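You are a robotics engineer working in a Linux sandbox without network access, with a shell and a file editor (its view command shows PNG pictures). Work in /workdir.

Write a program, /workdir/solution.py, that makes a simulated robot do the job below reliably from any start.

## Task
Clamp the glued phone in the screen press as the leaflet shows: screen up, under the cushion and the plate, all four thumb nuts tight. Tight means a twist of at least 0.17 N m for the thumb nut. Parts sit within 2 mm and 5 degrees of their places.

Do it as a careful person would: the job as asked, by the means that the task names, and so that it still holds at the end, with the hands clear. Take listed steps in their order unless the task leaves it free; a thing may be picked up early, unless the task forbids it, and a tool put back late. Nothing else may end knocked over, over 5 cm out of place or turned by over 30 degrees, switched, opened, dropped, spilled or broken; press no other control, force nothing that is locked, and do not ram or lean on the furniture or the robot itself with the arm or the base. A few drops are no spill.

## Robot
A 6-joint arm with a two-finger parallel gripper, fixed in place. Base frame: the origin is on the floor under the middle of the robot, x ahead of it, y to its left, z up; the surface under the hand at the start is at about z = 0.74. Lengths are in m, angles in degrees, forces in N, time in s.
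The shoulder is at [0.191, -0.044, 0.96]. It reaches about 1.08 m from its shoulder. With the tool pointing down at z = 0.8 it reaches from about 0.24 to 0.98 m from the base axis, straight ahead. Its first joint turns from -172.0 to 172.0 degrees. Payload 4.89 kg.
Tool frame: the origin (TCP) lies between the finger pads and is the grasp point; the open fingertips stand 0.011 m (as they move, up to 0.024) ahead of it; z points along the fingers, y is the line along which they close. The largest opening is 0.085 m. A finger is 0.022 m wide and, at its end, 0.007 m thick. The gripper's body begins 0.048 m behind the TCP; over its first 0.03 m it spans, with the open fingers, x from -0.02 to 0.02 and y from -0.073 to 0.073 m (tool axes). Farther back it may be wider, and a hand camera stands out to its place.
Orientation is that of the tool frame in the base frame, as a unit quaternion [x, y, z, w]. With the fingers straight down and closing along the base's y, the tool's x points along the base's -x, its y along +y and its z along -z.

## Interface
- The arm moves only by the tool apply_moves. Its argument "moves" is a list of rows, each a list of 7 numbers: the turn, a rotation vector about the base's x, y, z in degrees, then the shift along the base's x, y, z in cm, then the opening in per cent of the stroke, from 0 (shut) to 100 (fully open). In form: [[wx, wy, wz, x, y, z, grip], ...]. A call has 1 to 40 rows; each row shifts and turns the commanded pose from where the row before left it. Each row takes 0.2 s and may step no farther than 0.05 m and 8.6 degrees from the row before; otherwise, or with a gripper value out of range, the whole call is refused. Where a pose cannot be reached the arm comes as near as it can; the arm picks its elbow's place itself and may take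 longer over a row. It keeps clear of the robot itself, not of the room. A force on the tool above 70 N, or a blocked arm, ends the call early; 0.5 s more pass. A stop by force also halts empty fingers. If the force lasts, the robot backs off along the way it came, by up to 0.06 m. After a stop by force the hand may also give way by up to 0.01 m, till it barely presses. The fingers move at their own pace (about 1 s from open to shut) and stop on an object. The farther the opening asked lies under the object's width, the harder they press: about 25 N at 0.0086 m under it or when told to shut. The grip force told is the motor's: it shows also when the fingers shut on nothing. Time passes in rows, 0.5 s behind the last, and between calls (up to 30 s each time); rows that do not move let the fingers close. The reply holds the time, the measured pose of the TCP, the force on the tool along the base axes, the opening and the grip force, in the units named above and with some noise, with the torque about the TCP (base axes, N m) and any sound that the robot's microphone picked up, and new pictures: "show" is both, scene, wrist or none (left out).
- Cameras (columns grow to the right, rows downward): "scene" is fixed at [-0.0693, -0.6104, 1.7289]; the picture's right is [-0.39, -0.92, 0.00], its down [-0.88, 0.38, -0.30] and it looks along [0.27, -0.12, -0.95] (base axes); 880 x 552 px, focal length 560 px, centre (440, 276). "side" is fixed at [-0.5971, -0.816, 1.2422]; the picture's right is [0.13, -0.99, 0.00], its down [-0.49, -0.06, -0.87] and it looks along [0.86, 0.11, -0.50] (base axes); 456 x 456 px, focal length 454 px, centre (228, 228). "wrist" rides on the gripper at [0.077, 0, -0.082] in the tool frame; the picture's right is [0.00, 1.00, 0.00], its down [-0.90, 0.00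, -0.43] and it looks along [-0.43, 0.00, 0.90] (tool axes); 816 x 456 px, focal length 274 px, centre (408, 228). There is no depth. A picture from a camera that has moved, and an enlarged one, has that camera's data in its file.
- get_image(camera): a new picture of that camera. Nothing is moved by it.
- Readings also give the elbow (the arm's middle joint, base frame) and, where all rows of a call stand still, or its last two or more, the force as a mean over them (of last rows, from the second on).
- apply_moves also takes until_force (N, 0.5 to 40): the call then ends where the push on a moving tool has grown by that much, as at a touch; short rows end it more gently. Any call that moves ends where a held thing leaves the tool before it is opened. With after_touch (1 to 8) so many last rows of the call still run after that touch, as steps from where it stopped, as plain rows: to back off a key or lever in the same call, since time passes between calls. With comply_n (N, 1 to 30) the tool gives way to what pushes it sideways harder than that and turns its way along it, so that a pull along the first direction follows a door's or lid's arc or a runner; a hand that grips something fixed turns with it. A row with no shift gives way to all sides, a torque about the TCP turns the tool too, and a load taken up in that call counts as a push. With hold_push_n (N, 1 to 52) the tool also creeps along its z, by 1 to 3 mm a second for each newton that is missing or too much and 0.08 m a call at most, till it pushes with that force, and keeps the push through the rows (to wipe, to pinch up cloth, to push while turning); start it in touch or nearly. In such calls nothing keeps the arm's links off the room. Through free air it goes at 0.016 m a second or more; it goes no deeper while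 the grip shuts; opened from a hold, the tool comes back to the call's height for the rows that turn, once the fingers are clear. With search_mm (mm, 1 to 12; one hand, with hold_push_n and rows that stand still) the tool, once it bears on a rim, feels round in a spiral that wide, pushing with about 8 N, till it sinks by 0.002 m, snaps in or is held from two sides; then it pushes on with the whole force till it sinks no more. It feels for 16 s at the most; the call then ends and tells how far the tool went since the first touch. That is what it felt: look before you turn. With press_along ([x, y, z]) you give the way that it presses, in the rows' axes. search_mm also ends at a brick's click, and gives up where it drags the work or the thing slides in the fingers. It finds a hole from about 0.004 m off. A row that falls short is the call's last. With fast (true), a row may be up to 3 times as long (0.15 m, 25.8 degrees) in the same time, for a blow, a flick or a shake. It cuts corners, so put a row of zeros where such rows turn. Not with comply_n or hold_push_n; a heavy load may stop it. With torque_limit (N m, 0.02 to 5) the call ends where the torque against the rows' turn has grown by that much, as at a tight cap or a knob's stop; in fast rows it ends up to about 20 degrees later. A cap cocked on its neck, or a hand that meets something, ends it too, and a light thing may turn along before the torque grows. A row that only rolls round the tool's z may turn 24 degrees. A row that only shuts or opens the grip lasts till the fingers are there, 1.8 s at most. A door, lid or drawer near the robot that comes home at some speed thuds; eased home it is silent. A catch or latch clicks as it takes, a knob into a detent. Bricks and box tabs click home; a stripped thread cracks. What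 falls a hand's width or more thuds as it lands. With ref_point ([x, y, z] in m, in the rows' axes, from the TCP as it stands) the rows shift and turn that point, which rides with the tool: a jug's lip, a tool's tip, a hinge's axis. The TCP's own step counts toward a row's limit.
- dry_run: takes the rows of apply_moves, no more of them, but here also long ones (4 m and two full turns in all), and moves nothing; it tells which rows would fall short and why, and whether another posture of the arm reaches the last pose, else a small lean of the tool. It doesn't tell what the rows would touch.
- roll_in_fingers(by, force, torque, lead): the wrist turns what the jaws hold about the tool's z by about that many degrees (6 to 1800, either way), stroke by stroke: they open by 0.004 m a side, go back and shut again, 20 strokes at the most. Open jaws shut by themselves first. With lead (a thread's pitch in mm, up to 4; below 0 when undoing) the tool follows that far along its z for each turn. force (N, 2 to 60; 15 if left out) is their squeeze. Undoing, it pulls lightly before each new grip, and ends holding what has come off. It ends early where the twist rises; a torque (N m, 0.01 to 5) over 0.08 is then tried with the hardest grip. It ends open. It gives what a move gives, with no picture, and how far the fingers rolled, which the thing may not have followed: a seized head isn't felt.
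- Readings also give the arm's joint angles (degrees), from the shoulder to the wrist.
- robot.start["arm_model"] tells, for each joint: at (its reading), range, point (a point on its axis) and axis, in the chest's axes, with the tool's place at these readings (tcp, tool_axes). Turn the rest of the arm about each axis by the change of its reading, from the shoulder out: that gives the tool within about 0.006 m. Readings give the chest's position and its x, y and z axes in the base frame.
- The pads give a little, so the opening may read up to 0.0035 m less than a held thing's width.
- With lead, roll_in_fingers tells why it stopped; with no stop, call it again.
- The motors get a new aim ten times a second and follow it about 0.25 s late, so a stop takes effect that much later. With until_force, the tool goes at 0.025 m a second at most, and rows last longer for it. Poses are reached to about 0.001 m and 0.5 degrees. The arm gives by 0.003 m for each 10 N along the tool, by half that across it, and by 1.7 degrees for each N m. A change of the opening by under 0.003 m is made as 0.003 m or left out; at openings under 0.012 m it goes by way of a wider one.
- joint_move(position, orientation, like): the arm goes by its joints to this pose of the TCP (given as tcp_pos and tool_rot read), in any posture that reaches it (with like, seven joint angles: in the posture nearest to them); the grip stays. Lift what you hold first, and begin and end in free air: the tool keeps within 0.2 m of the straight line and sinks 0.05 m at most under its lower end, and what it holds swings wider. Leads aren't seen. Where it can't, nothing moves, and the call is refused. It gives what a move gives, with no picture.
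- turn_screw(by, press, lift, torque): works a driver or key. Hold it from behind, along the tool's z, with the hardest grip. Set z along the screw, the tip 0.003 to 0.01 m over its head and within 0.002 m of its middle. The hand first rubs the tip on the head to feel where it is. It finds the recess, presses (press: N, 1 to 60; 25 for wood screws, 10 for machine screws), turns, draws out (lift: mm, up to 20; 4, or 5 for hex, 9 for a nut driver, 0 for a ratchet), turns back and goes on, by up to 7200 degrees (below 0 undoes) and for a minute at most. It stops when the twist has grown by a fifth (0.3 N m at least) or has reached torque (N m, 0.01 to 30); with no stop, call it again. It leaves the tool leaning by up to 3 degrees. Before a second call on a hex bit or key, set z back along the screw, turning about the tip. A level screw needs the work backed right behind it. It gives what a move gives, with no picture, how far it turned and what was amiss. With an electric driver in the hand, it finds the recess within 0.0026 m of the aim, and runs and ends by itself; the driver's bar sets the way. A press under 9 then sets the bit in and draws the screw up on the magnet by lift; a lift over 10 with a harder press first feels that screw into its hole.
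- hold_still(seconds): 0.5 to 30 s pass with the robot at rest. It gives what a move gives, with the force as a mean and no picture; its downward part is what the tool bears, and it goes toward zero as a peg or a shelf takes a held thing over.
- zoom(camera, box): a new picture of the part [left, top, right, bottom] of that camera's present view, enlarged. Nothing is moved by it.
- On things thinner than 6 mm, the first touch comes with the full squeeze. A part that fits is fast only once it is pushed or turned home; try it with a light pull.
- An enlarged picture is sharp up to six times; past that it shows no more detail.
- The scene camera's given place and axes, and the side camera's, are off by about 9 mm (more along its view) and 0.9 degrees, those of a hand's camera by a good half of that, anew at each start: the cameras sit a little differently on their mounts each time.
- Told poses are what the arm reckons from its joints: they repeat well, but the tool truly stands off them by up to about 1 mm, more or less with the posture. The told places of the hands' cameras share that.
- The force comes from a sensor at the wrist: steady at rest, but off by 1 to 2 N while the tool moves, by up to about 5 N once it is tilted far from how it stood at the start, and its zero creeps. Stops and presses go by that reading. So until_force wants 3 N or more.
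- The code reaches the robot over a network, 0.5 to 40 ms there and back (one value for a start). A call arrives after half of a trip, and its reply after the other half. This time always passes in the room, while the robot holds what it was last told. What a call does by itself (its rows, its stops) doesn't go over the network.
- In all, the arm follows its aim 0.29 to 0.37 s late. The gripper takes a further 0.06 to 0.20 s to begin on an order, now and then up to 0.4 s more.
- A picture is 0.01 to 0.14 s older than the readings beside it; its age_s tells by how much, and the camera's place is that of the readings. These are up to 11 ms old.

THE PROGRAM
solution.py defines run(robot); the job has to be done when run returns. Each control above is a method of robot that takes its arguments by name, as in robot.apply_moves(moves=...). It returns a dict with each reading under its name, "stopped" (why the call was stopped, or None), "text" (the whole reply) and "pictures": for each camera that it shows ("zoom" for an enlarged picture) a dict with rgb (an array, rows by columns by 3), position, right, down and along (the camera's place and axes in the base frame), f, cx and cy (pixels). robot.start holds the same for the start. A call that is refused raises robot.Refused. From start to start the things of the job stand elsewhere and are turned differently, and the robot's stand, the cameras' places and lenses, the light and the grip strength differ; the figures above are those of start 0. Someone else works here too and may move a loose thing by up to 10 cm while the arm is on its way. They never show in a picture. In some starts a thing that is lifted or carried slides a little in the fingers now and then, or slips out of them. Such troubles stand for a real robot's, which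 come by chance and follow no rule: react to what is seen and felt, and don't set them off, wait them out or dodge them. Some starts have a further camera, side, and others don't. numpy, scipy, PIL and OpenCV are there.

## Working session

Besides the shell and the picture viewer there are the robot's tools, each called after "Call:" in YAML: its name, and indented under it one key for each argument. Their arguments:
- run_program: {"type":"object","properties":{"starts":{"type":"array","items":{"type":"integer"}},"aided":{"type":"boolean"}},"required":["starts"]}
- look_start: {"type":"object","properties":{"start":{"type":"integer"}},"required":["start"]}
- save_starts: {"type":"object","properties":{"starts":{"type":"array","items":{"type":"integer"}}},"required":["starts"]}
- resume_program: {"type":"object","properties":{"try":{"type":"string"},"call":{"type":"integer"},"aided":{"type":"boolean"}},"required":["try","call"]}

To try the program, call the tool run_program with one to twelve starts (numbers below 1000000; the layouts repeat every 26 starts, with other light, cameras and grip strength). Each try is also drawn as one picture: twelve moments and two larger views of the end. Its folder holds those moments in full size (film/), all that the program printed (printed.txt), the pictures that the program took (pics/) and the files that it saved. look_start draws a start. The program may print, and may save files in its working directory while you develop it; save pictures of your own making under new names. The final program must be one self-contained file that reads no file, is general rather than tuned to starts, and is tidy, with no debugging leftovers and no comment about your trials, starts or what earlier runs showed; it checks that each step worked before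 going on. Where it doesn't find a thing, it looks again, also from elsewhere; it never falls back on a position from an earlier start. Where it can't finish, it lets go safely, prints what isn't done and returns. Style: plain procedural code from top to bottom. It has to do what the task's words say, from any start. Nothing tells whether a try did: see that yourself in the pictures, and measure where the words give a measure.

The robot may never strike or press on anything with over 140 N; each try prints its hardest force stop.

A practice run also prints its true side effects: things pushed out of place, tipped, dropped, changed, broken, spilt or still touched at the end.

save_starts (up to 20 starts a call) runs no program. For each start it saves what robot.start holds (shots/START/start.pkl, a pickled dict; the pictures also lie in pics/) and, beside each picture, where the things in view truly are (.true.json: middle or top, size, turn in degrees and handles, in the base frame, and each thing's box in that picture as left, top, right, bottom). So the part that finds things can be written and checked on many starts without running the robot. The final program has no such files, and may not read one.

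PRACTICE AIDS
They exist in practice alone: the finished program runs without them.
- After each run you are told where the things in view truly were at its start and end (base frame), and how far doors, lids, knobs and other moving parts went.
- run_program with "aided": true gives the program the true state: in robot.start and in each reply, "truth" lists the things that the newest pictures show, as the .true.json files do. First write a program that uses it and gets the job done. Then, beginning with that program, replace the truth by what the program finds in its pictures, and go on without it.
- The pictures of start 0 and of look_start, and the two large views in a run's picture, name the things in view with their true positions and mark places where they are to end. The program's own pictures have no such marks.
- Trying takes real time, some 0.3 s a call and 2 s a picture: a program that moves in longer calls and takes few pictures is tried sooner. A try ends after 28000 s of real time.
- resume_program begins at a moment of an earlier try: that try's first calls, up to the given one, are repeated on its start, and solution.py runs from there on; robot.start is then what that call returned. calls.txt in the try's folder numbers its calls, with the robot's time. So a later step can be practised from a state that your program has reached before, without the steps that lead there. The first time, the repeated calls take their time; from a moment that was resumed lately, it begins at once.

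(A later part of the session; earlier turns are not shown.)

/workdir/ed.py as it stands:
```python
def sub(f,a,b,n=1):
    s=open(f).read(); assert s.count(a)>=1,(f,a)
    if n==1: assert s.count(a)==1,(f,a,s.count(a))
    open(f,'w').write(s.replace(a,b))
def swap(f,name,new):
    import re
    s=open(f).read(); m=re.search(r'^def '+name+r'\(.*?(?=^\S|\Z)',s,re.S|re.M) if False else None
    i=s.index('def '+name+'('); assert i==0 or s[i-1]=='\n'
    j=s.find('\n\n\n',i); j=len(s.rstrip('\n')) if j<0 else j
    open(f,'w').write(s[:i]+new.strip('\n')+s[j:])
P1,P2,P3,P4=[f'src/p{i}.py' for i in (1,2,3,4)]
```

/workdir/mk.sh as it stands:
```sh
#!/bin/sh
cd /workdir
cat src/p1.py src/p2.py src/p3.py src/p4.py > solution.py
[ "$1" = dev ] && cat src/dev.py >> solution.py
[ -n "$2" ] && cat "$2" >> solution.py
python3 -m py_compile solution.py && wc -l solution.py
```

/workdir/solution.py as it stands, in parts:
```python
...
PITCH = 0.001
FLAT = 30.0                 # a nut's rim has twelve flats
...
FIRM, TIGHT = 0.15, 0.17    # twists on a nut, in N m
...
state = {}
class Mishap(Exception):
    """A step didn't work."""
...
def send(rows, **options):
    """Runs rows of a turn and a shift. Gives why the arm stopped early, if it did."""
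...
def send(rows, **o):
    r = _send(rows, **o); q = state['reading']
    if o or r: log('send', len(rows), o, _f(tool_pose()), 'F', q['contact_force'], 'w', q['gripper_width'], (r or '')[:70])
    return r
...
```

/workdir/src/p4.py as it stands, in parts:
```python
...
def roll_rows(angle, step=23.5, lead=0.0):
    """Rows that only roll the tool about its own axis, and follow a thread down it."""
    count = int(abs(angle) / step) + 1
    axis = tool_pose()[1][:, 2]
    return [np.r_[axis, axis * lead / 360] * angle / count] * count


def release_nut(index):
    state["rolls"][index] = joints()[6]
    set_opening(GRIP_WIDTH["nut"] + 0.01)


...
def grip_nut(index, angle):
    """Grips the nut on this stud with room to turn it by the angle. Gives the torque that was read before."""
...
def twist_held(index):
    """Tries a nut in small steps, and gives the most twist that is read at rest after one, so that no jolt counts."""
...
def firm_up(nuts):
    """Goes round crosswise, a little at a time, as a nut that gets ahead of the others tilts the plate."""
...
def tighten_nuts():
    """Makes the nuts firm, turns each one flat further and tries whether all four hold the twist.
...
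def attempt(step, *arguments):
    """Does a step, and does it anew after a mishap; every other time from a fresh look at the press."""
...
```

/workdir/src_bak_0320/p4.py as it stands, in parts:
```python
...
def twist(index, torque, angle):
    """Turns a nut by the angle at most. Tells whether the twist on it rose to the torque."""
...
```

```bash
cd /workdir; cat src/p4.py
```

```text
# ------------------------------------------------------------------- handling

def footprint(kind, pose, margin):
    """Points 5 mm apart that cover the part and a margin round it."""
    x, y = np.meshgrid(*[np.arange(-half - margin, half + margin + 0.001, 0.005) for half in SIZE[kind][:2]])
    return pose[0] + np.stack([x.ravel(), y.ravel()], 1) @ pose[1][:, :2].T


def others_at(points, kind, pose):
    """How much of these points things other than the part itself cover, in square centimetres."""
    half = np.array(SIZE[kind]) * [1, 1, 0.5]
    offsets = (points - pose[0] - half[2] * pose[1][:, 2]) * [1, 1, 0]
    return 0.25 * np.sum(clutter_at(points) * np.any(np.abs(offsets @ pose[1]) > half + 0.007, 1))


def grip_pose(kind, pose, turn, lean=0.0, along=0.0):
    """The tool pose that holds a part, with its x axis turned so far from the part's; for a nut, from the robot's."""
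    axes, length, (cos, sin, _) = tool_axes(turn, lean), finger_length(GRIP_WIDTH[kind]), direction(lean)
    if kind != "nut":
        # Where the fingers lean or the part lies aslant, the lowest corner of a finger has to clear the bench.
        height = GRIP_HEIGHT[kind] + 0.011 * sin + 0.007 * abs(pose[1][2, 1] / pose[1][2, 2])
        return compose(pose, (np.array([along, 0, height + length * cos]), axes))
    # Leaning fingers reach past the rim's middle only as far as their low corner clears the bench.
    spare = rim_height(tilt_of(pose)) - 0.0015
    past = np.clip((spare - 0.011 * sin) / cos, 0.002, RIM - GRIP_HEIGHT["nut"])
    aside = max(0.0, 0.011 - (spare - past * cos) / max(sin, 0.01))
    return pose[0] + RIM * pose[1][:, 2] + axes @ [aside, 0, past - length], axes


def opening_for(kind):
    return GRIP_WIDTH[kind] + (0.022 if kind == "plate" else 0.014)


def has_room(kind, pose, tool):
    """Whether the hand can come down to this pose: clear of the press, and not where it has met something.
    At a part that rests on the press, it has to feel its way over the last stretch."""
    if any(apart(tool[0], bump[0]) < 0.008 and abs(tool[1][:, 1] @ bump[1][:, 1]) > 0.9 for bump in state["bumps"]):
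        return False
    resting = lift_of(kind, pose) > 0.005 or 5 < tilt_of(pose) < 45
    return approachable(tool) and not in_press(hand_points(tool, opening_for(kind)) + resting * 0.025 * UP).any()


def grips_for(kind, pose, lean=0):
    """The possible ways to grip a part, each as turn, lean and shift along it."""
    if kind != "nut":
        shifts = [-0.043] if lean else [0.0] if kind == "plate" else [0.0, 0.012, -0.012]
        ways = [(turn, lean, sign * along) for turn, sign in ((0, 1), (180, -1)) for along in shifts]
    elif on_rim(pose):
        ways = [(bearing(-pose[1][:, 2]), lean, 0.0)]
    else:
        ways = [(turn, lean, 0.0) for turn in range(0, 360, 15)]
    return [way for way in ways if has_room(kind, pose, grip_pose(kind, pose, *way))]


def crowding(kind, pose, tool):
    """How much the press and other things are in the way of the hand at a part."""
    hand = hand_points(tool, opening_for(kind))
    return others_at(hand[hand[:, 2] < tool[0][2] + 0.022], kind, pose) + 2 * in_press(hand).sum()


def grip_cost(kind, pose, way):
    tool = grip_pose(kind, pose, *way)
    return effort(tool) + crowding(kind, pose, tool) + 60 * abs(way[2])


def pick(kind, pose, ways):
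    """Takes hold of a part in the best of these ways and lifts it."""
    way = min(ways, key=lambda option: grip_cost(kind, pose, option))
    rise()
    state["opening"] = opening_for(kind)
    go(above(grip_pose(kind, pose, *way)))
    clear = UP * (SIZE[kind][2] - GRIP_HEIGHT[kind] + 0.012)
    for _ in range(3):
        go(shifted(grip_pose(kind, pose, *way), clear))
        seen, share = measure(wrist_picture(corners(kind, pose)), kind, pose, 0.004)
        if share < 0.5:
            raise Mishap(f"the {kind} is no longer where it was seen")
        moved, pose = apart(seen[0], pose[0]), seen
        if moved < 0.002:
            break
    tool = grip_pose(kind, pose, *way)
    if np.linalg.norm(tool[0] + clear - tool_pose()[0]) > 0.0015:
        go(shifted(tool, clear))
    if feel_towards(tool, 0.002) and tool_pose()[0][2] > tool[0][2] + 0.002:
        state["bumps"].append(tool)
        raise Mishap(f"the fingers met something beside the {kind}")
    set_opening(0.0)
    if abs(state["reading"]["gripper_width"] - GRIP_WIDTH[kind]) > 0.004:
        raise Mishap(f"the fingers didn't close on the {kind}")
    state["seen"][kind] = [other for other in state["seen"][kind] if apart(other[0], pose[0]) > 0.022]
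    position, tilt = compose(invert(tool_pose()), pose)[0], 90 * round(tilt_of(pose) / 90)
    state["held"] = kind, (position * [1, 0, 1], tool_axes(0, way[1]).T @ turned([0, -tilt, 0]))
    rise()


def held_pose():
    return compose(tool_pose(), state["held"][1])


def carrying(pose):
    """The tool pose that puts the held part at a pose."""
    return compose(pose, invert(state["held"][1]))


def check_held(picture):
    """Measures how the part now sits in the fingers."""
    kind, grip = state["held"]
    guess, edges = compose(picture["tool"], grip), EDGES[kind].copy()
    if kind == "cushion":
        edges[:, 1] *= (picture["opening"] - 0.0006) / (2 * SIZE[kind][1])    # it is squashed
    pose, share = fit(picture, edges, guess, NUT_IN_HAND if kind == "nut" else IN_HAND, 0.004)
    if share < 0.6:
        tries = [fit(picture, edges, nudged(guess, np.array([x, 0, z, 0, tip, 0])), 2 * IN_HAND, 0.005)
                 for x in (0, -0.007, 0.007) for z in (0, -0.004) for tip in (0, -0.2, 0.2)]
        pose, share = max(tries + [(pose, share)], key=lambda result: result[1])
    if share < 0.4:
        raise Mishap(f"the {kind} doesn't sit well in the fingers")
    state["held"] = kind, compose(invert(picture["tool"]), pose)


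def let_go():
    kind, state["held"] = state["held"][0], None
    set_opening(GRIP_WIDTH[kind] + (0.02 if kind == "plate" else 0.012))


def put_down(suitable=lambda place: True):
    """Sets the held part on a free place of the bench, well within reach; a nut as upright as the grip allows."""
    kind, (here, _), heading = state["held"][0], held_pose(), yaw_of(tool_pose())
    rise()
    places = [lying(here + distance * direction(angle), heading + turn) for turn in range(0, 360, 40)
              for distance in np.arange(0, 0.33, 0.04) for angle in range(0, 360, 20 if distance else 360)]
    places.sort(key=lambda place: 10 * apart(place[0], here) + 0.01 * abs(wrap(yaw_of(place) - heading)) +
                0.25 * clutter_at(footprint(kind, place, 0.045 if kind == "nut" else 0.025)).sum())
    for place in (tipped(place, tilt) for tilt in (0, 90, 180) for place in places):
        if approachable(carrying(place)) and crowding(kind, place, carrying(place)) < 1.5 and suitable(place) and \
                grips_for(kind, shifted(place, -0.03 * inward(place[0])), TIPPING_LEAN * (tilt_of(place) > 45)):
            break
    else:
        raise Mishap(f"there is no place to put the {kind} down")
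    tool = carrying(place)
    go(above(tool))
    if not feel_towards(shifted(tool, 0.008 * UP), 0.004):
        feel_towards(shifted(tool, -0.004 * UP), 0.001, 3.0)
    let_go()
    state["seen"][kind].insert(0, place)
    rise()


def best_slide(kind, pose, good):
    """The shortest and least cluttered shift that brings a part to a good pose, with some to spare."""
    options, points = [], footprint(kind, pose, 0.01)
    for angle in range(0, 360, 15):
        way = direction(bearing(inward(pose[0])) + angle)
        length = next((length for length in np.arange(0.01, 0.26, 0.02) if good(shifted(pose, length * way))), None)
        if length is not None and good(shifted(pose, (length + 0.025) * way)):
            length += 0.025
            met = sum(others_at(points + gone * way, kind, pose) for gone in np.linspace(0, length, 6)[1:])
            options.append((met + 30 * length, length * way))
    if not options:
        raise Mishap(f"the {kind} can't be brought within reach")
    return min(options, key=lambda option: option[0])[1]


def drag_nearer(kind, pose):
    """Slides a flat part to where it can be gripped: the shut fingers bear lightly on its top."""
    shift = best_slide(kind, lying(pose[0], yaw_of(pose)), lambda place: grips_for(kind, place))
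    top = pose[0] + SIZE[kind][2] * pose[1][:, 2]
    for lean in range(10, 51, 5):
        tools = [(top - axes @ [-0.007, 0, finger_length(0.0)], axes)
                 for axes in (tool_axes(heading, lean) for heading in range(0, 360, 10))]
        tools = [tool for tool in tools if approachable(tool) and approachable(shifted(tool, shift))]
        if tools:
            break
    else:
        raise Mishap(f"the {kind} is out of reach")
    tool = min(tools, key=lambda option: effort(option) + 20 * arm_for(option)[2])
    seen, share = measure(look_from(above(tool), corners(kind, pose)), kind, pose, 0.008)
    if share < 0.5:
        raise Mishap(f"the {kind} is no longer where it was seen")
    tool = shifted(tool, (seen[0] - pose[0]) * [1, 1, 0])
    set_opening(0.0)
    go(shifted(tool, 0.012 * UP))
    if not feel_towards(shifted(tool, -0.012 * UP), 0.001):
        raise Mishap(f"the fingers didn't meet the {kind}")
    rows = STILL + rows_through(route(shifted(tool_pose(), shift), 0.004))
    send(rows, hold_push_n=6, press_along=[0, 0, -1], until_force=25)
    state["seen"][kind] = [shifted(pose, shift)]
    rise()


def push_off(kind, pose):
    """Pushes a part that leans on the press off it, with the shut fingers behind its high edge.
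    Tells whether that could be done."""
    way = direction(bearing(pose[1][:, 2]))
    tip = at_height(pose[0] + (min((corner - pose[0]) @ way for corner in corners(kind, pose)) - 0.014) * way, 0.006)
    for lean in (0, 10, 20):
        tools = [(tip - finger_length(0.0) * axes[:, 2], axes)
                 for axes in (tool_axes(bearing(way), lean), tool_axes(bearing(-way), -lean))]
        tools = [tool for tool in tools if approachable(tool) and approachable(shifted(tool, 0.05 * way))]
        if tools and way @ (pose[0] - state["base"][0]) > 0:
            tool = min(tools, key=effort)
            go(above(tool))
            set_opening(0.0)
            feel_towards(tool, 0.003)
            send([np.r_[0, 0, 0, 0.002 * UP]])
            feel_towards(shifted(tool_pose(), 0.05 * way), 0.003, 9.0)
            note_stray(kind, lying(pose[0] + 0.025 * way, yaw_of(pose)))
            return True
    return False


def move_nut(pose):
    """Sets a nut down in the open. One that has fallen over is taken with the fingers leaning far
    forward and set down with them leaning back, which turns it a quarter of the way round."""
    for lean in [TIPPING_LEAN] * int(tilt_of(pose) > 45) + [*range(0, 46, 5)]:
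        ways = grips_for("nut", pose, lean)
        if ways:
            pick("nut", pose, ways)
            return put_down()
    raise Mishap("the nut is out of reach")


def laying_over(pose, turn):
    """Tool poses that lay the phone down at a pose from just past upright, with its low end trailing on the bench."""
    heading = yaw_of(pose) + turn
    return [(at_height(pose[0] + (0.095 * share - 0.055) * direction(heading), 0.1 - 0.077 * share ** 2),
             tool_axes(heading, 40 * share ** 2 - 50)) for share in np.linspace(0, 1, 25)]


def ways_to_turn(pose):
    """The grips with which the phone can be turned over where it lies."""
    return [way for way in grips_for("phone", pose, TIPPING_LEAN)
            if crowding("phone", pose, grip_pose("phone", pose, *way)) < 1.5 and
            all(workable(shifted(tool, lift * UP)) for tool in laying_over(pose, way[0])[::12] for lift in (0, 0.05))]


def turn_over(pose, plain_ways):
    """Turns a phone that lies face down, or else moves it to where there is room for that. It is taken near
    one end with the fingers leaning far forward, swung past upright, and pivots between the pads as it is laid down."""
    ways = ways_to_turn(pose) if lift_of("phone", pose) < 0.003 and tilt_of(pose) < 3 else []
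    if not ways:
        pick("phone", pose, plain_ways)
        return put_down(lambda place: all(ways_to_turn(shifted(place, 0.015 * direction(angle)))
                                          for angle in (0, 120, 240)))
    way = min(ways, key=lambda option: grip_cost("phone", pose, option))
    pick("phone", pose, [way])
    path = laying_over(pose, way[0])
    go(shifted(path[0], 0.05 * UP))
    feel_towards(path[0], 0.002, 3.0)
    send(rows_through(path[1:]))
    let_go()
    state["seen"]["phone"].insert(0, pose)


def fetch(kind):
    """Finds a part and picks it up. If need be, it is first brought nearer, into the open or upright."""
    for tries in range(8):
        pose = find(kind)
        ways = grips_for(kind, pose) if tilt_of(pose) < (45 if tries or kind == "nut" else 33) else []
        if ways and may_be_face_down(kind) and is_face_down(wrist_picture(), kind, pose):
            turn_over(pose, ways)
        elif ways:
            return pick(kind, pose, ways)
        elif kind == "nut":
            move_nut(pose)
        elif tilt_of(pose) < 5 or tries % 3 == 2 or not push_off(kind, pose):
            drag_nearer(kind, pose)
    raise Mishap(f"the {kind} can't be gripped")


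# ------------------------------------------------------------------ the press

def press_workable(base):
    """Whether the hand can turn all the way round over each stud."""
    return all(workable(with_roll(compose(base, (np.array([x, y, height]), np.eye(3)))[0], roll))
               for x, y in STUDS for height, roll in ((TRAVEL, -160), (0.07, -80), (0.07, 0), (0.07, 80), (0.07, 160)))


def grip_press(tools):
    """Shuts the fingers on a stud or the plate's handle, at the easiest of these poses.
    Gives that pose and the load that was read before."""
    if not tools:
        raise Mishap("the press is out of reach")
    tool = min(tools, key=effort)
    rise()
    state["opening"] = PRESS_OPENING
    go(above(tool))
    if feel_towards(tool, 0.003):
        raise Mishap("the fingers met something on the press")
    unloaded = load()
    set_opening(0.0)
    return tool, unloaded


def ready_press():
    """Slides the press, by a stud or by the plate's handle, till all of its studs can be worked on."""
    for _ in range(5):
        base = state["base"]
        if press_workable(base):
            return
        shift = best_slide("base", base, press_workable)
        if "plate" in state["done"]:
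            tools = [grip_pose("plate", shifted(base, SEAT["plate"] * UP), turn) for turn in (0, 180)]
        else:
            stud = max((stud_place(index, 0.038 + finger_length(0.0)) for index in range(4)), key=lambda at: at @ shift)
            tools = [(stud, tool_axes(heading)) for heading in range(0, 360, 30)]
        tool, _ = grip_press([tool for tool in tools if approachable(tool) and approachable(shifted(tool, shift))])
        send(rows_through(route(shifted(tool, shift), 0.005)), until_force=35)
< truncated lines 311-321 >
...y):
    """Lowers the held part into its seat. Where it catches, the hand pushes lightly, then feels for the way."""
    tool = carrying(seat)
    go(above(tool))
    start = shifted(tool, (entry - height_of(seat) + 0.004) * UP)
    if feel_towards(start, 0.003):
        return False
    feel_towards(shifted(tool, -0.004 * UP), 0.001)
    for options in ({"hold_push_n": 9}, {"hold_push_n": 8, "search_mm": 4}):
        if tool_pose()[0][2] > tool[0][2] + 0.0015:
            send(STILL * 3, **options)
    return tool_pose()[0][2] < tool[0][2] + 0.002


def place(kind):
    """Puts the held part in the press. First a picture from beside the press shows both of them."""
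    side = 0.16 if kind == "plate" else 0.12
    for _ in range(3):
        options = [(turn, shifted(above(tool), sign * side * tool[1][:, 1]))
                   for turn, tool in ((turn, carrying(seat_of(kind, turn))) for turn in (0, 180))
                   for sign in (-1, 1) if approachable(tool)]
        options = [option for option in options if workable(option[1])]
        if not options:
            raise Mishap(f"the {kind} can't be brought over the press")
        turn, view = min(options, key=lambda option: effort(option[1]) + apart(option[1][0], tool_pose()[0]))
        travel(view)
        picture = wrist_picture()
        check_held(picture)
        picture["held"] = kind, compose(picture["tool"], state["held"][1])
        base, share = fit_around(picture, edges_of("base"), state["base"], ON_BENCH, 0.005)
        if share < 0.3:
            raise Mishap("the press has been moved")
        if max(map(apart, corners("base", base), corners("base", state["base"]))) > 0.0027:
            note_base(base)
        if lower_onto(seat_of(kind, turn), STUD_TOP if kind == "plate" else 0.033):
            return let_go()
    raise Mishap(f"the {kind} doesn't go into the press")


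def is_seated(kind):
    """Looks, from both sides if need be, whether the part lies in its place in the press."""
    for other_side in (False, True):
        picture = view_press(other_side)
        base, share = fit_around(picture, PRESS[len(state["done"]) + 1], state["base"], ON_BENCH, 0.006)
        if share > 0.6 and apart(base[0], state["base"][0]) < 0.008:
            note_base(base)
        seat = seat_of(kind)
        pose, share = fit(picture, SEATED[kind], seat, NEAR_SEAT, 0.004)
        if share > 0.5 and apart(pose[0], seat[0]) < 0.002 and abs(pose[0][2] - seat[0][2]) < 0.003 and \
                np.linalg.norm(rotation_between(pose[1], seat[1])) < 3 and has_own_colour(picture, kind, pose):
            return True
    return False


def put_in(kind):
    if not (strayed(kind, state["base"]) and is_seated(kind)):
        ready_press()
        fetch(kind)
        place(kind)
        if not is_seated(kind):
            note_stray(kind, seat_of(kind))
            raise Mishap(f"the {kind} doesn't lie right in the press")
    state["done"].append(kind)


def centre_plate():
    """Takes the loose plate by its handle and rocks it against the studs: along, across and round.
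    The loads at the two ends of each swing tell where the middle of its play is."""
    look_at_press()
    ready_press()
    seat = seat_of("plate")
    _, unloaded = grip_press(list(filter(approachable, (grip_pose("plate", seat, turn) for turn in (0, 180)))))
    send([np.r_[0, 0, 0, 0.0009 * UP]])    # the hand takes its weight off the cushion
    along, across = (np.r_[0, 0, 0, 0.0025 * axis] for axis in seat[1].T[:2])
    for swing in 2 * [across, along, np.r_[2 * UP, 0, 0, 0]]:
        ends = []
        for times in (1, -2):
            send([times * swing] + STILL)
            ends.append(abs((load() - unloaded) @ swing))
        send([(1 + 0.6 * (ends[1] - ends[0]) / max(sum(ends), 1e-6)) * swing])
    set_opening(PRESS_OPENING)


# ------------------------------------------------------------------- the nuts

def over_stud(index, height, roll):
    """The tool pose that grips a nut on this stud, with the nut's underside at this height."""
    grip_height = GRIP_HEIGHT["nut"] + finger_length(GRIP_WIDTH["nut"])
    return with_roll(at_height(state["studs"][index], height + grip_height), roll)


def thread_takes():
    """Turns the held nut on the stud's tip under a light push, then tries it with a light pull."""
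    here, axis = tool_pose(), held_pose()[0]
    turns = [turned(-UP * angle) for angle in np.arange(8, 2 * ROLL_LIMIT + 1, 8)]
    send(rows_through([compose((axis - turn @ axis, turn), here) for turn in turns]), hold_push_n=4)
    send(STILL)
    here = tool_pose()
    feel_towards(shifted(here, 0.012 * UP), 0.001)
    return tool_pose()[0][2] < here[0][2] + 0.005


def start_nut(index):
    """Puts the held nut on a stud and turns it till the thread has taken."""
    for _ in range(3):
        hover = with_roll(stud_place(index, TRAVEL), -ROLL_LIMIT)
        travel(shifted(hover, -0.07 * hover[1][:, 0]))
        check_held(wrist_picture(corners("nut", held_pose())))
        guess = lying(stud_place(index), 0.0)
        stud, share = fit_around(wrist_picture([stud_place(index, STUD_TOP)]), STUD, guess, ON_STUD, 0.0025)
        if share < 0.5:
            raise Mishap("the press has been moved")
        state["studs"][index] = stud[0]
        if lower_onto(lying(stud[0], yaw_of(hover), NUT_ON_TIP), STUD_TOP) and thread_takes():
            state["heights"][index] = NUT_ON_TIP - PITCH / 2
            return let_go()
    raise Mishap("the nut doesn't go onto its stud")


def roll_rows(angle, step=23.5, lead=0.0):
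    """Rows that only roll the tool about its own axis, and follow a thread down it."""
    count = int(abs(angle) / step) + 1
    axis = tool_pose()[1][:, 2]
    return [np.r_[axis, axis * lead / 360] * angle / count] * count


def release_nut(index):
    state["rolls"][index] = joints()[6]
    set_opening(GRIP_WIDTH["nut"] + 0.01)


def turn_nut(index, angle, step, **options):
    """Turns the gripped nut along its thread and lets go of it. Gives why the turn ended early, if it did."""
    start = joints()[6]
    stopped = send(roll_rows(angle, step, PITCH), **options)
    state["heights"][index] -= PITCH * (joints()[6] - start) / 360
    release_nut(index)
    return stopped


def run_down(index):
    """Spins the nut down its stud, stroke by stroke, till it is just short of its seat or meets something hard."""
    goal, stopped = SEAT["nut"] + 0.0002, None
    while state["heights"][index] > goal + 0.00003 and not stopped:
        left = 360 * (state["heights"][index] - goal) / PITCH
        send(roll_rows(-ROLL_LIMIT - joints()[6]))
        go(over_stud(index, state["heights"][index], -ROLL_LIMIT))
        set_opening(GRIP_WIDTH["nut"] - 0.005)
        if not holds("nut"):
            raise Mishap("the nut isn't between the fingers")
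        stopped = turn_nut(index, min(ROLL_LIMIT - joints()[6], left), 23.5 if left > 360 else 8, torque_limit=FIRM)


def reach_nut(index, roll):
    """Brings the open fingers round the nut on this stud. Tells whether there is one."""
    for again in (False, True):
        if again:
            look_at_press()
        rise()
        state["opening"] = GRIP_WIDTH["nut"] + 0.014
        go(with_roll(stud_place(index, TRAVEL), roll))
        guess = lying(stud_place(index), 0.0, state["heights"][index])
        nut, share = fit_around(wrist_picture(corners("nut", guess)), EDGES["nut"], guess, ON_STUD, 0.004)
        if share > 0.5:
            state["studs"][index] = nut[0]
            tool = over_stud(index, state["heights"][index], roll)
            go(shifted(tool, 0.02 * UP))
            if feel_towards(tool, 0.003):
                raise Mishap("the fingers met something beside a nut")
            return True
    return False


def put_nut_on(index):
    if state["heights"][index] is not None and not reach_nut(index, -ROLL_LIMIT):
        state["heights"][index] = None
    if state["heights"][index] is None:
        look_at_press()
        ready_press()
        fetch("nut")
        start_nut(index)
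    run_down(index)


def reach_flats(index, roll):
    """Like reach_nut, at about this roll, but with the pads facing flats of the nut's rim, where they hold best."""
    if not reach_nut(index, roll + (state["rolls"][index] - roll + FLAT / 2) % FLAT - FLAT / 2):
        raise Mishap("a nut isn't on its stud")


def grip_nut(index, angle):
    """Grips the nut on this stud with room to turn it by the angle. Gives the torque that was read before."""
    limit = ROLL_LIMIT - FLAT / 2
    reach_flats(index, np.clip(joints()[6], -limit - min(angle, 0), limit - max(angle, 0)))
    unloaded = state["reading"]["torque"][2]
    set_opening(0.0)
    if not holds("nut"):
        raise Mishap("the nut isn't between the fingers")
    return unloaded


def turn_firm(index, angle):
    """Turns a nut by the angle at most. Tells whether it became firm."""
    unloaded = grip_nut(index, angle)
    growth = FIRM - np.clip(state["reading"]["torque"][2] - unloaded, -0.06, 0.06)
    return "torque" in (turn_nut(index, angle, 6.1, torque_limit=float(growth)) or "")


def loosen(index):
    """Turns a nut back till it is clear of the plate."""
    grip_nut(index, -7 * FLAT)
    turn_nut(index, -7 * FLAT, 8)


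def bed_plate():
    """Tells whether the nuts press the plate into the cushion. A plate that touches a stud can catch on it,
    and a nut is then firm too early. If so, all four are loosened, and run down again on the centred plate."""
    for tries in range(5):
        if tries:
            print("Mishap: a nut is firm too early, so the plate is set anew.")
            for index in range(4):
                attempt(loosen, index)
            attempt(centre_plate)
            for index in range(4):
                attempt(put_nut_on, index)
        if not any(attempt(turn_firm, index, FLAT) for index in range(4)):
            return True
    return False


def turn_further(index):
    """Turns a nut on by one flat while the fingertips press the plate down on both sides of it.
    That eases the nut, so it gets tighter than the pads' friction alone could make it."""
    corner = yaw_of(state["base"]) + bearing(np.sign(STUDS[index]))
    roll = arm_for((stud_place(index, TRAVEL), tool_axes(corner + FLAT / 2)))[1]
    reach_flats(index, (roll + 110) % 180 - 110)
    set_opening(GRIP_WIDTH["nut"] + 0.005)
    if not feel_towards(shifted(tool_pose(), -0.008 * UP), 0.001):
        raise Mishap("the fingertips didn't meet the plate")
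    set_opening(0.0)
    send(STILL * 2 + roll_rows(FLAT, 5), hold_push_n=6)
    release_nut(index)


def twist_held(index):
    """Tries a nut in small steps, and gives the most twist that is read at rest after one, so that no jolt counts."""
    unloaded, twists = grip_nut(index, FLAT), []
    for _ in range(10):
        send(roll_rows(FLAT / 10, lead=PITCH))
        twists.append(state["reading"]["torque"][2] - unloaded)
    release_nut(index)
    return max(twists)


def firm_up(nuts):
    """Goes round crosswise, a little at a time, as a nut that gets ahead of the others tilts the plate."""
    angle = FLAT
    for _ in range(14):
        firm = [attempt(turn_firm, index, angle) for index in nuts]
        if all(firm):
            break
        angle = min(angle + FLAT * any(firm), 9 * FLAT)


def tighten_nuts():
    """Makes the nuts firm, turns each one flat further and tries whether all four hold the twist.
    Those that don't hold it lag behind the others, so only they are turned on."""
    slack = range(4)
    for _ in range(8):
        firm_up(slack)
        for index in slack:
            attempt(turn_further, index)
        slack = [index for index in range(4) if attempt(twist_held, index) < TIGHT]
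        if not slack:
            return
    raise Mishap("the twist on a nut stays too low")


# -------------------------------------------------------------------- the job

def make_safe():
    """Puts down what the hand holds, or else opens it a little, and lifts it clear."""
    if state["held"]:
        try:
            put_down()
        except Mishap as trouble:
            print(f"Putting a part down failed: {trouble}.")
    if state["held"]:
        feel_towards(shifted(tool_pose(), -height_of(held_pose()) * UP), 0.002)
        let_go()
    set_opening(min(STROKE, state["reading"]["gripper_width"] + 0.01))
    rise()


def attempt(step, *arguments):
    """Does a step, and does it anew after a mishap; every other time from a fresh look at the press."""
    for tries in range(10):
        try:
            if tries:
                make_safe()
            if tries % 3 == 2:
                state["seen"] = {kind: state["strays"][kind][:1] for kind in SIZE}
            if tries % 2 and step not in (survey, calibrate):
                look_at_press()
            return step(*arguments)
        except (Mishap, state["robot"].Refused) as trouble:
            print(f"Mishap: {trouble}.")
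    raise Mishap("it failed ten times")


def begin(robot):
    start = robot.start
    chest = np.array(start["chest position"]), Rotation.from_matrix(np.array(start["chest axes"]).T).as_matrix()
    state.clear()
    state.update(robot=robot, reading=start, chest=chest, hub=chest[0] + chest[1] @ start["arm_model"]["point"][0],
                 bench=0.74, opening=STROKE, held=None, base=None, done=[], seen={}, boards=[],
                 strays={kind: [] for kind in SIZE}, bumps=[],
                 studs=[None] * 4, heights=[None] * 4, rolls=[0.0] * 4,
                 clutter=np.ones((281, 281), np.float32), mount_error=np.zeros(6), scene_error=np.zeros(3))
    wrist = picture_from(start["pictures"]["wrist"])
    state["lens"] = {key: wrist[key] for key in ("size", "f", "centre")}
    state["mount"] = compose(invert(tool_pose()), wrist["pose"])


def survey():
    scene = scene_picture()
    state["middle"] = scene_middle(scene)
    survey_bench(scene)
    scan_scene(scene, SIZE)
    swing_to(bearing(state["middle"] - state["hub"]) - 18)


def run(robot):
    begin(robot)
    left = ["phone", "cushion", "plate", "nuts put on", "plate pressed into the cushion", "nuts tightened"]
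    try:
        attempt(survey)
        attempt(calibrate)
        for kind in ("phone", "cushion", "plate"):
            attempt(put_in, kind)
            left.remove(kind)
        attempt(centre_plate)
        for index in range(4):
            attempt(put_nut_on, index)
        left.remove("nuts put on")
        if bed_plate():
            left.remove("plate pressed into the cushion")
        tighten_nuts()
        left.remove("nuts tightened")
    except (Mishap, robot.Refused) as trouble:
        print(f"Giving up: {trouble}.")
    try:
        make_safe()
        withdraw()
    except (Mishap, robot.Refused) as trouble:
        print(f"The hand couldn't be lifted away: {trouble}.")
    print("Not done: " + ", ".join(left) + "." if left else "The phone is clamped and all four nuts are tight.")
```

```bash
cd /workdir; grep -n -E "^(TIGHT|FIRM|FLAT)" src/p1.py; for s in 312 62; do echo == $s; grep -E "TF|TH" runs/055_start$s/log.txt | cut -c1-110; done; for d in runs/055_start*; do echo $d $(grep -c "TH " $d/log.txt) $(grep "TH " $d/log.txt | tail -1 | grep -o "grip [0-9.]*"); done
```

```text
21:FLAT = 30.0                 # a nut's rim has twelve flats
38:FIRM, TIGHT = 0.15, 0.17    # twists on a nut, in N m
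== 312
  848.7  TF 0        [  169   127    33    11]
  863.6  TF 1        [  169   156    33    10]
  878.8  TF 2        [  163   151    62     8]
  893.9  TF 3        [  161   150    62    38]
  911.4  TH 0 0.14   [  167   151    62    39] grip 21.4 8 4 14 5 3 2 -2 4 10 11
  928.3  TH 1 0.21   [  167   165    61    39] grip 21.4 1 1 10 7 14 13 12 12 16 21
  945.3  TH 2 0.16   [  166   165    71    39] grip 21.4 12 12 9 16 13 9 9 11 8 3
  962.0  TH 3 0.27   [  166   165    71    42] grip 21.4 13 10 7 4 3 13 14 21 27 18
 1000.8  TF 0        [  197   165    70    41]
 1016.5  TF 2        [  194   164   100    40]
 1034.1  TH 0 0.12   [  196   163    97    40] grip 21.6 6 4 8 -1 3 -1 -3 3 7 12
 1050.8  TH 1 0.15   [  194   171    96    39] grip 21.6 12 9 14 12 9 8 2 2 1 15
 1068.1  TH 2 0.19   [  193   171   100    39] grip 21.6 15 15 9 14 9 4 6 -2 12 19
 1084.9  TH 3 0.25   [  192   171    99    43] grip 21.6 10 9 6 5 5 4 16 25 20 16
 1123.2  TF 0        [  222   171    98    42]
 1139.1  TF 1        [  219   201    98    41]
 1157.9  TH 0 0.27   [  219   201    96    41] grip 22.0 3 10 5 0 -2 1 12 27 18 7
 1175.8  TH 1 0.20   [  219   202    94    40] grip 22.0 20 12 14 10 11 7 2 -1 -4 14
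 1193.2  TH 2 0.19   [  219   202    99    40] grip 22.0 12 18 12 -1 7 3 4 8 10 19
 1210.0  TH 3 0.21   [  219   202    98    44] grip 22.0 13 9 6 6 -2 3 7 13 19 21
 1244.3  TH 0 0.14   [  219   202    97    44] grip 22.0 2 7 3 -2 -9 -3 5 11 13 14
 1261.7  TH 1 0.19   [  218   203    95    43] grip 22.0 15 19 15 14 8 3 5 -2 0 9
 1278.6  TH 2 0.18   [  218   203    99    43] grip 22.0 18 16 9 11 9 5 5 7 13 10
 1297.1  TH 3 0.15   [  218   203    99    46] grip 22.0 15 7 13 14 6 4 -1 -2 10 11
== 62
  877.0  TF 0        [   36   201     5   129]
  892.8  TF 1        [   36   231     5   129]
  909.4  TF 2        [   36   231    34   129]
  924.6  TF 3        [   34   230    34   159]
  942.6  TH 0 0.15   [   38   228    33   159] grip 21.2 15 9 13 11 5 5 2 -1 -6 7
  960.3  TH 1 0.12   [   38   237    33   159] grip 21.2 8 10 7 8 12 12 7 5 5 -2
  978.3  TH 2 0.13   [   38   236    37   159] grip 21.2 13 13 11 10 11 6 -1 0 5 12
  996.1  TH 3 0.15   [   38   236    37   161] grip 21.2 12 15 9 11 4 10 4 -1 -8 7
 1056.0  TF 0        [   68   236    37   161]
 1071.9  TF 1        [   67   266    37   161]
 1088.7  TF 2        [   67   266    66   161]
 1104.3  TF 3        [   65   264    64   191]
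 1122.3  TH 0 0.18   [   64   263    64   191] grip 21.2 13 4 8 0 4 -9 -4 9 13 18
 1141.1  TH 1 0.21   [   64   264    64   191] grip 21.2 19 14 8 5 9 3 -3 0 17 21
 1158.9  TH 2 0.18   [   64   264    64   191] grip 21.2 15 11 6 6 5 2 -4 8 13 18
 1177.5  TH 3 0.20   [   64   264    64   191] grip 21.2 20 16 11 8 9 2 -2 -10 7 20
 1212.3  TH 0 0.17   [   64   263    64   190] grip 21.2 8 6 7 1 0 -8 -8 2 9 17
 1230.1  TH 1 0.15   [   64   264    64   191] grip 21.2 13 11 8 5 4 -3 -7 1 10 15
 1247.7  TH 2 0.21   [   65   264    64   191] grip 21.2 14 14 12 9 3 -3 -4 -2 4 21
 1266.0  TH 3 0.19   [   65   264    64   191] grip 21.2 19 9 13 7 9 3 -6 -2 1 13
runs/055_start157 8 grip 40.5
runs/055_start310 8 grip 31.6
runs/055_start311 8 grip 28.8
runs/055_start312 16 grip 22.0
runs/055_start313 8 grip 37.3
runs/055_start314 8 grip 42.0
runs/055_start315 8 grip 37.5
runs/055_start317 8 grip 20.5
runs/055_start318 8 grip 33.7
runs/055_start321 8 grip 22.0
runs/055_start62 12 grip 21.2
runs/055_start99 36 grip 20.2
```

```bash
cd /workdir; cp -r src src_bak_0935; cat > e_last.py <<'EOF'
exec(open('ed.py').read())
swap(P4, 'twist_held', '''def twist_held(index):
    """Tries a nut in small steps, and gives the most twist that is read at rest after one, so that no jolt counts."""
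    unloaded, twists = grip_nut(index, FLAT), []
    for _ in range(10):
        send(roll_rows(FLAT / 10, lead=PITCH))
        twists.append(state["reading"]["torque"][2] - unloaded)
    release_nut(index)
    state["rolls"][index] += FLAT / 10 * np.argmax(twists)    # the twist peaks where the pads face flats
    return max(twists)
''')
swap(P4, 'tighten_nuts', '''def tighten_nuts():
    """Makes the nuts firm, turns each one flat further and tries whether all four hold the twist.
    Those that don't hold it lag behind the others, so only they are turned on. The pads may also
    slip before the twist is reached, so each later round gives a nut one more try."""
    slack = range(4)
    for tries in range(1, 7):
        firm_up(slack)
        for index in slack:
            attempt(turn_further, index)
        slack = [index for index in range(4) if all(attempt(twist_held, index) < TIGHT for _ in range(tries))]
        if not slack:
            return
    raise Mishap("the twist on a nut stays too low")
''')
EOF
python3 e_last.py; diff src/p4.py src_bak_0935/p4.py; ./mk.sh; python3 -m py_compile solution.py && echo ok; wc solution.py; awk 'length>120' solution.py; python3 -m pyflakes solution.py 2>&1 | head; python3 - <<'EOF'
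import ast,re
s=open('/workdir/solution.py').read()
t=ast.parse(s)
names=[]
for n in t.body:
    if isinstance(n,(ast.FunctionDef,ast.ClassDef)): names.append(n.name)
    elif isinstance(n,ast.Assign):
        for x in n.targets:
            names+= [y.id for y in ast.walk(x) if isinstance(y,ast.Name)]
    elif isinstance(n,(ast.Import,ast.ImportFrom)): names+=[a.asname or a.name for a in n.names]
print([n for n in names if len(re.findall(r'\b'+n+r'\b',s))<2])
print(re.findall(r'.*(?:open\(|truth|DEBUG|log\(|pickle|start \d).*',s))
EOF
```

```text
572d571
<     state["rolls"][index] += FLAT / 10 * np.argmax(twists)    # the twist peaks where the pads face flats
588,589c587
<     Those that don't hold it lag behind the others, so only they are turned on. The pads may also
<     slip before the twist is reached, so each later round gives a nut one more try."""
---
>     Those that don't hold it lag behind the others, so only they are turned on."""
591c589
<     for tries in range(1, 7):
---
>     for _ in range(8):
595c593
<         slack = [index for index in range(4) if all(attempt(twist_held, index) < TIGHT for _ in range(tries))]
---
>         slack = [index for index in range(4) if attempt(twist_held, index) < TIGHT]
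1745 solution.py
ok
 1745 10156 81120 solution.py
python3.13: No module named pyflakes
[]
['        level = np.log(cv2.GaussianBlur(picture["rgb"], (0, 0), 1.0) + 12)', '        bench = (red + blue < -0.2) & (red < -0.05) & (blue < -0.06) & (blue > -0.4) & (light > np.log(50))', '    profile = np.einsum("nsc,nc->ns", np.dstack([colours, 100 * np.log(colours + 12)]), edges[:, 6:])']
```

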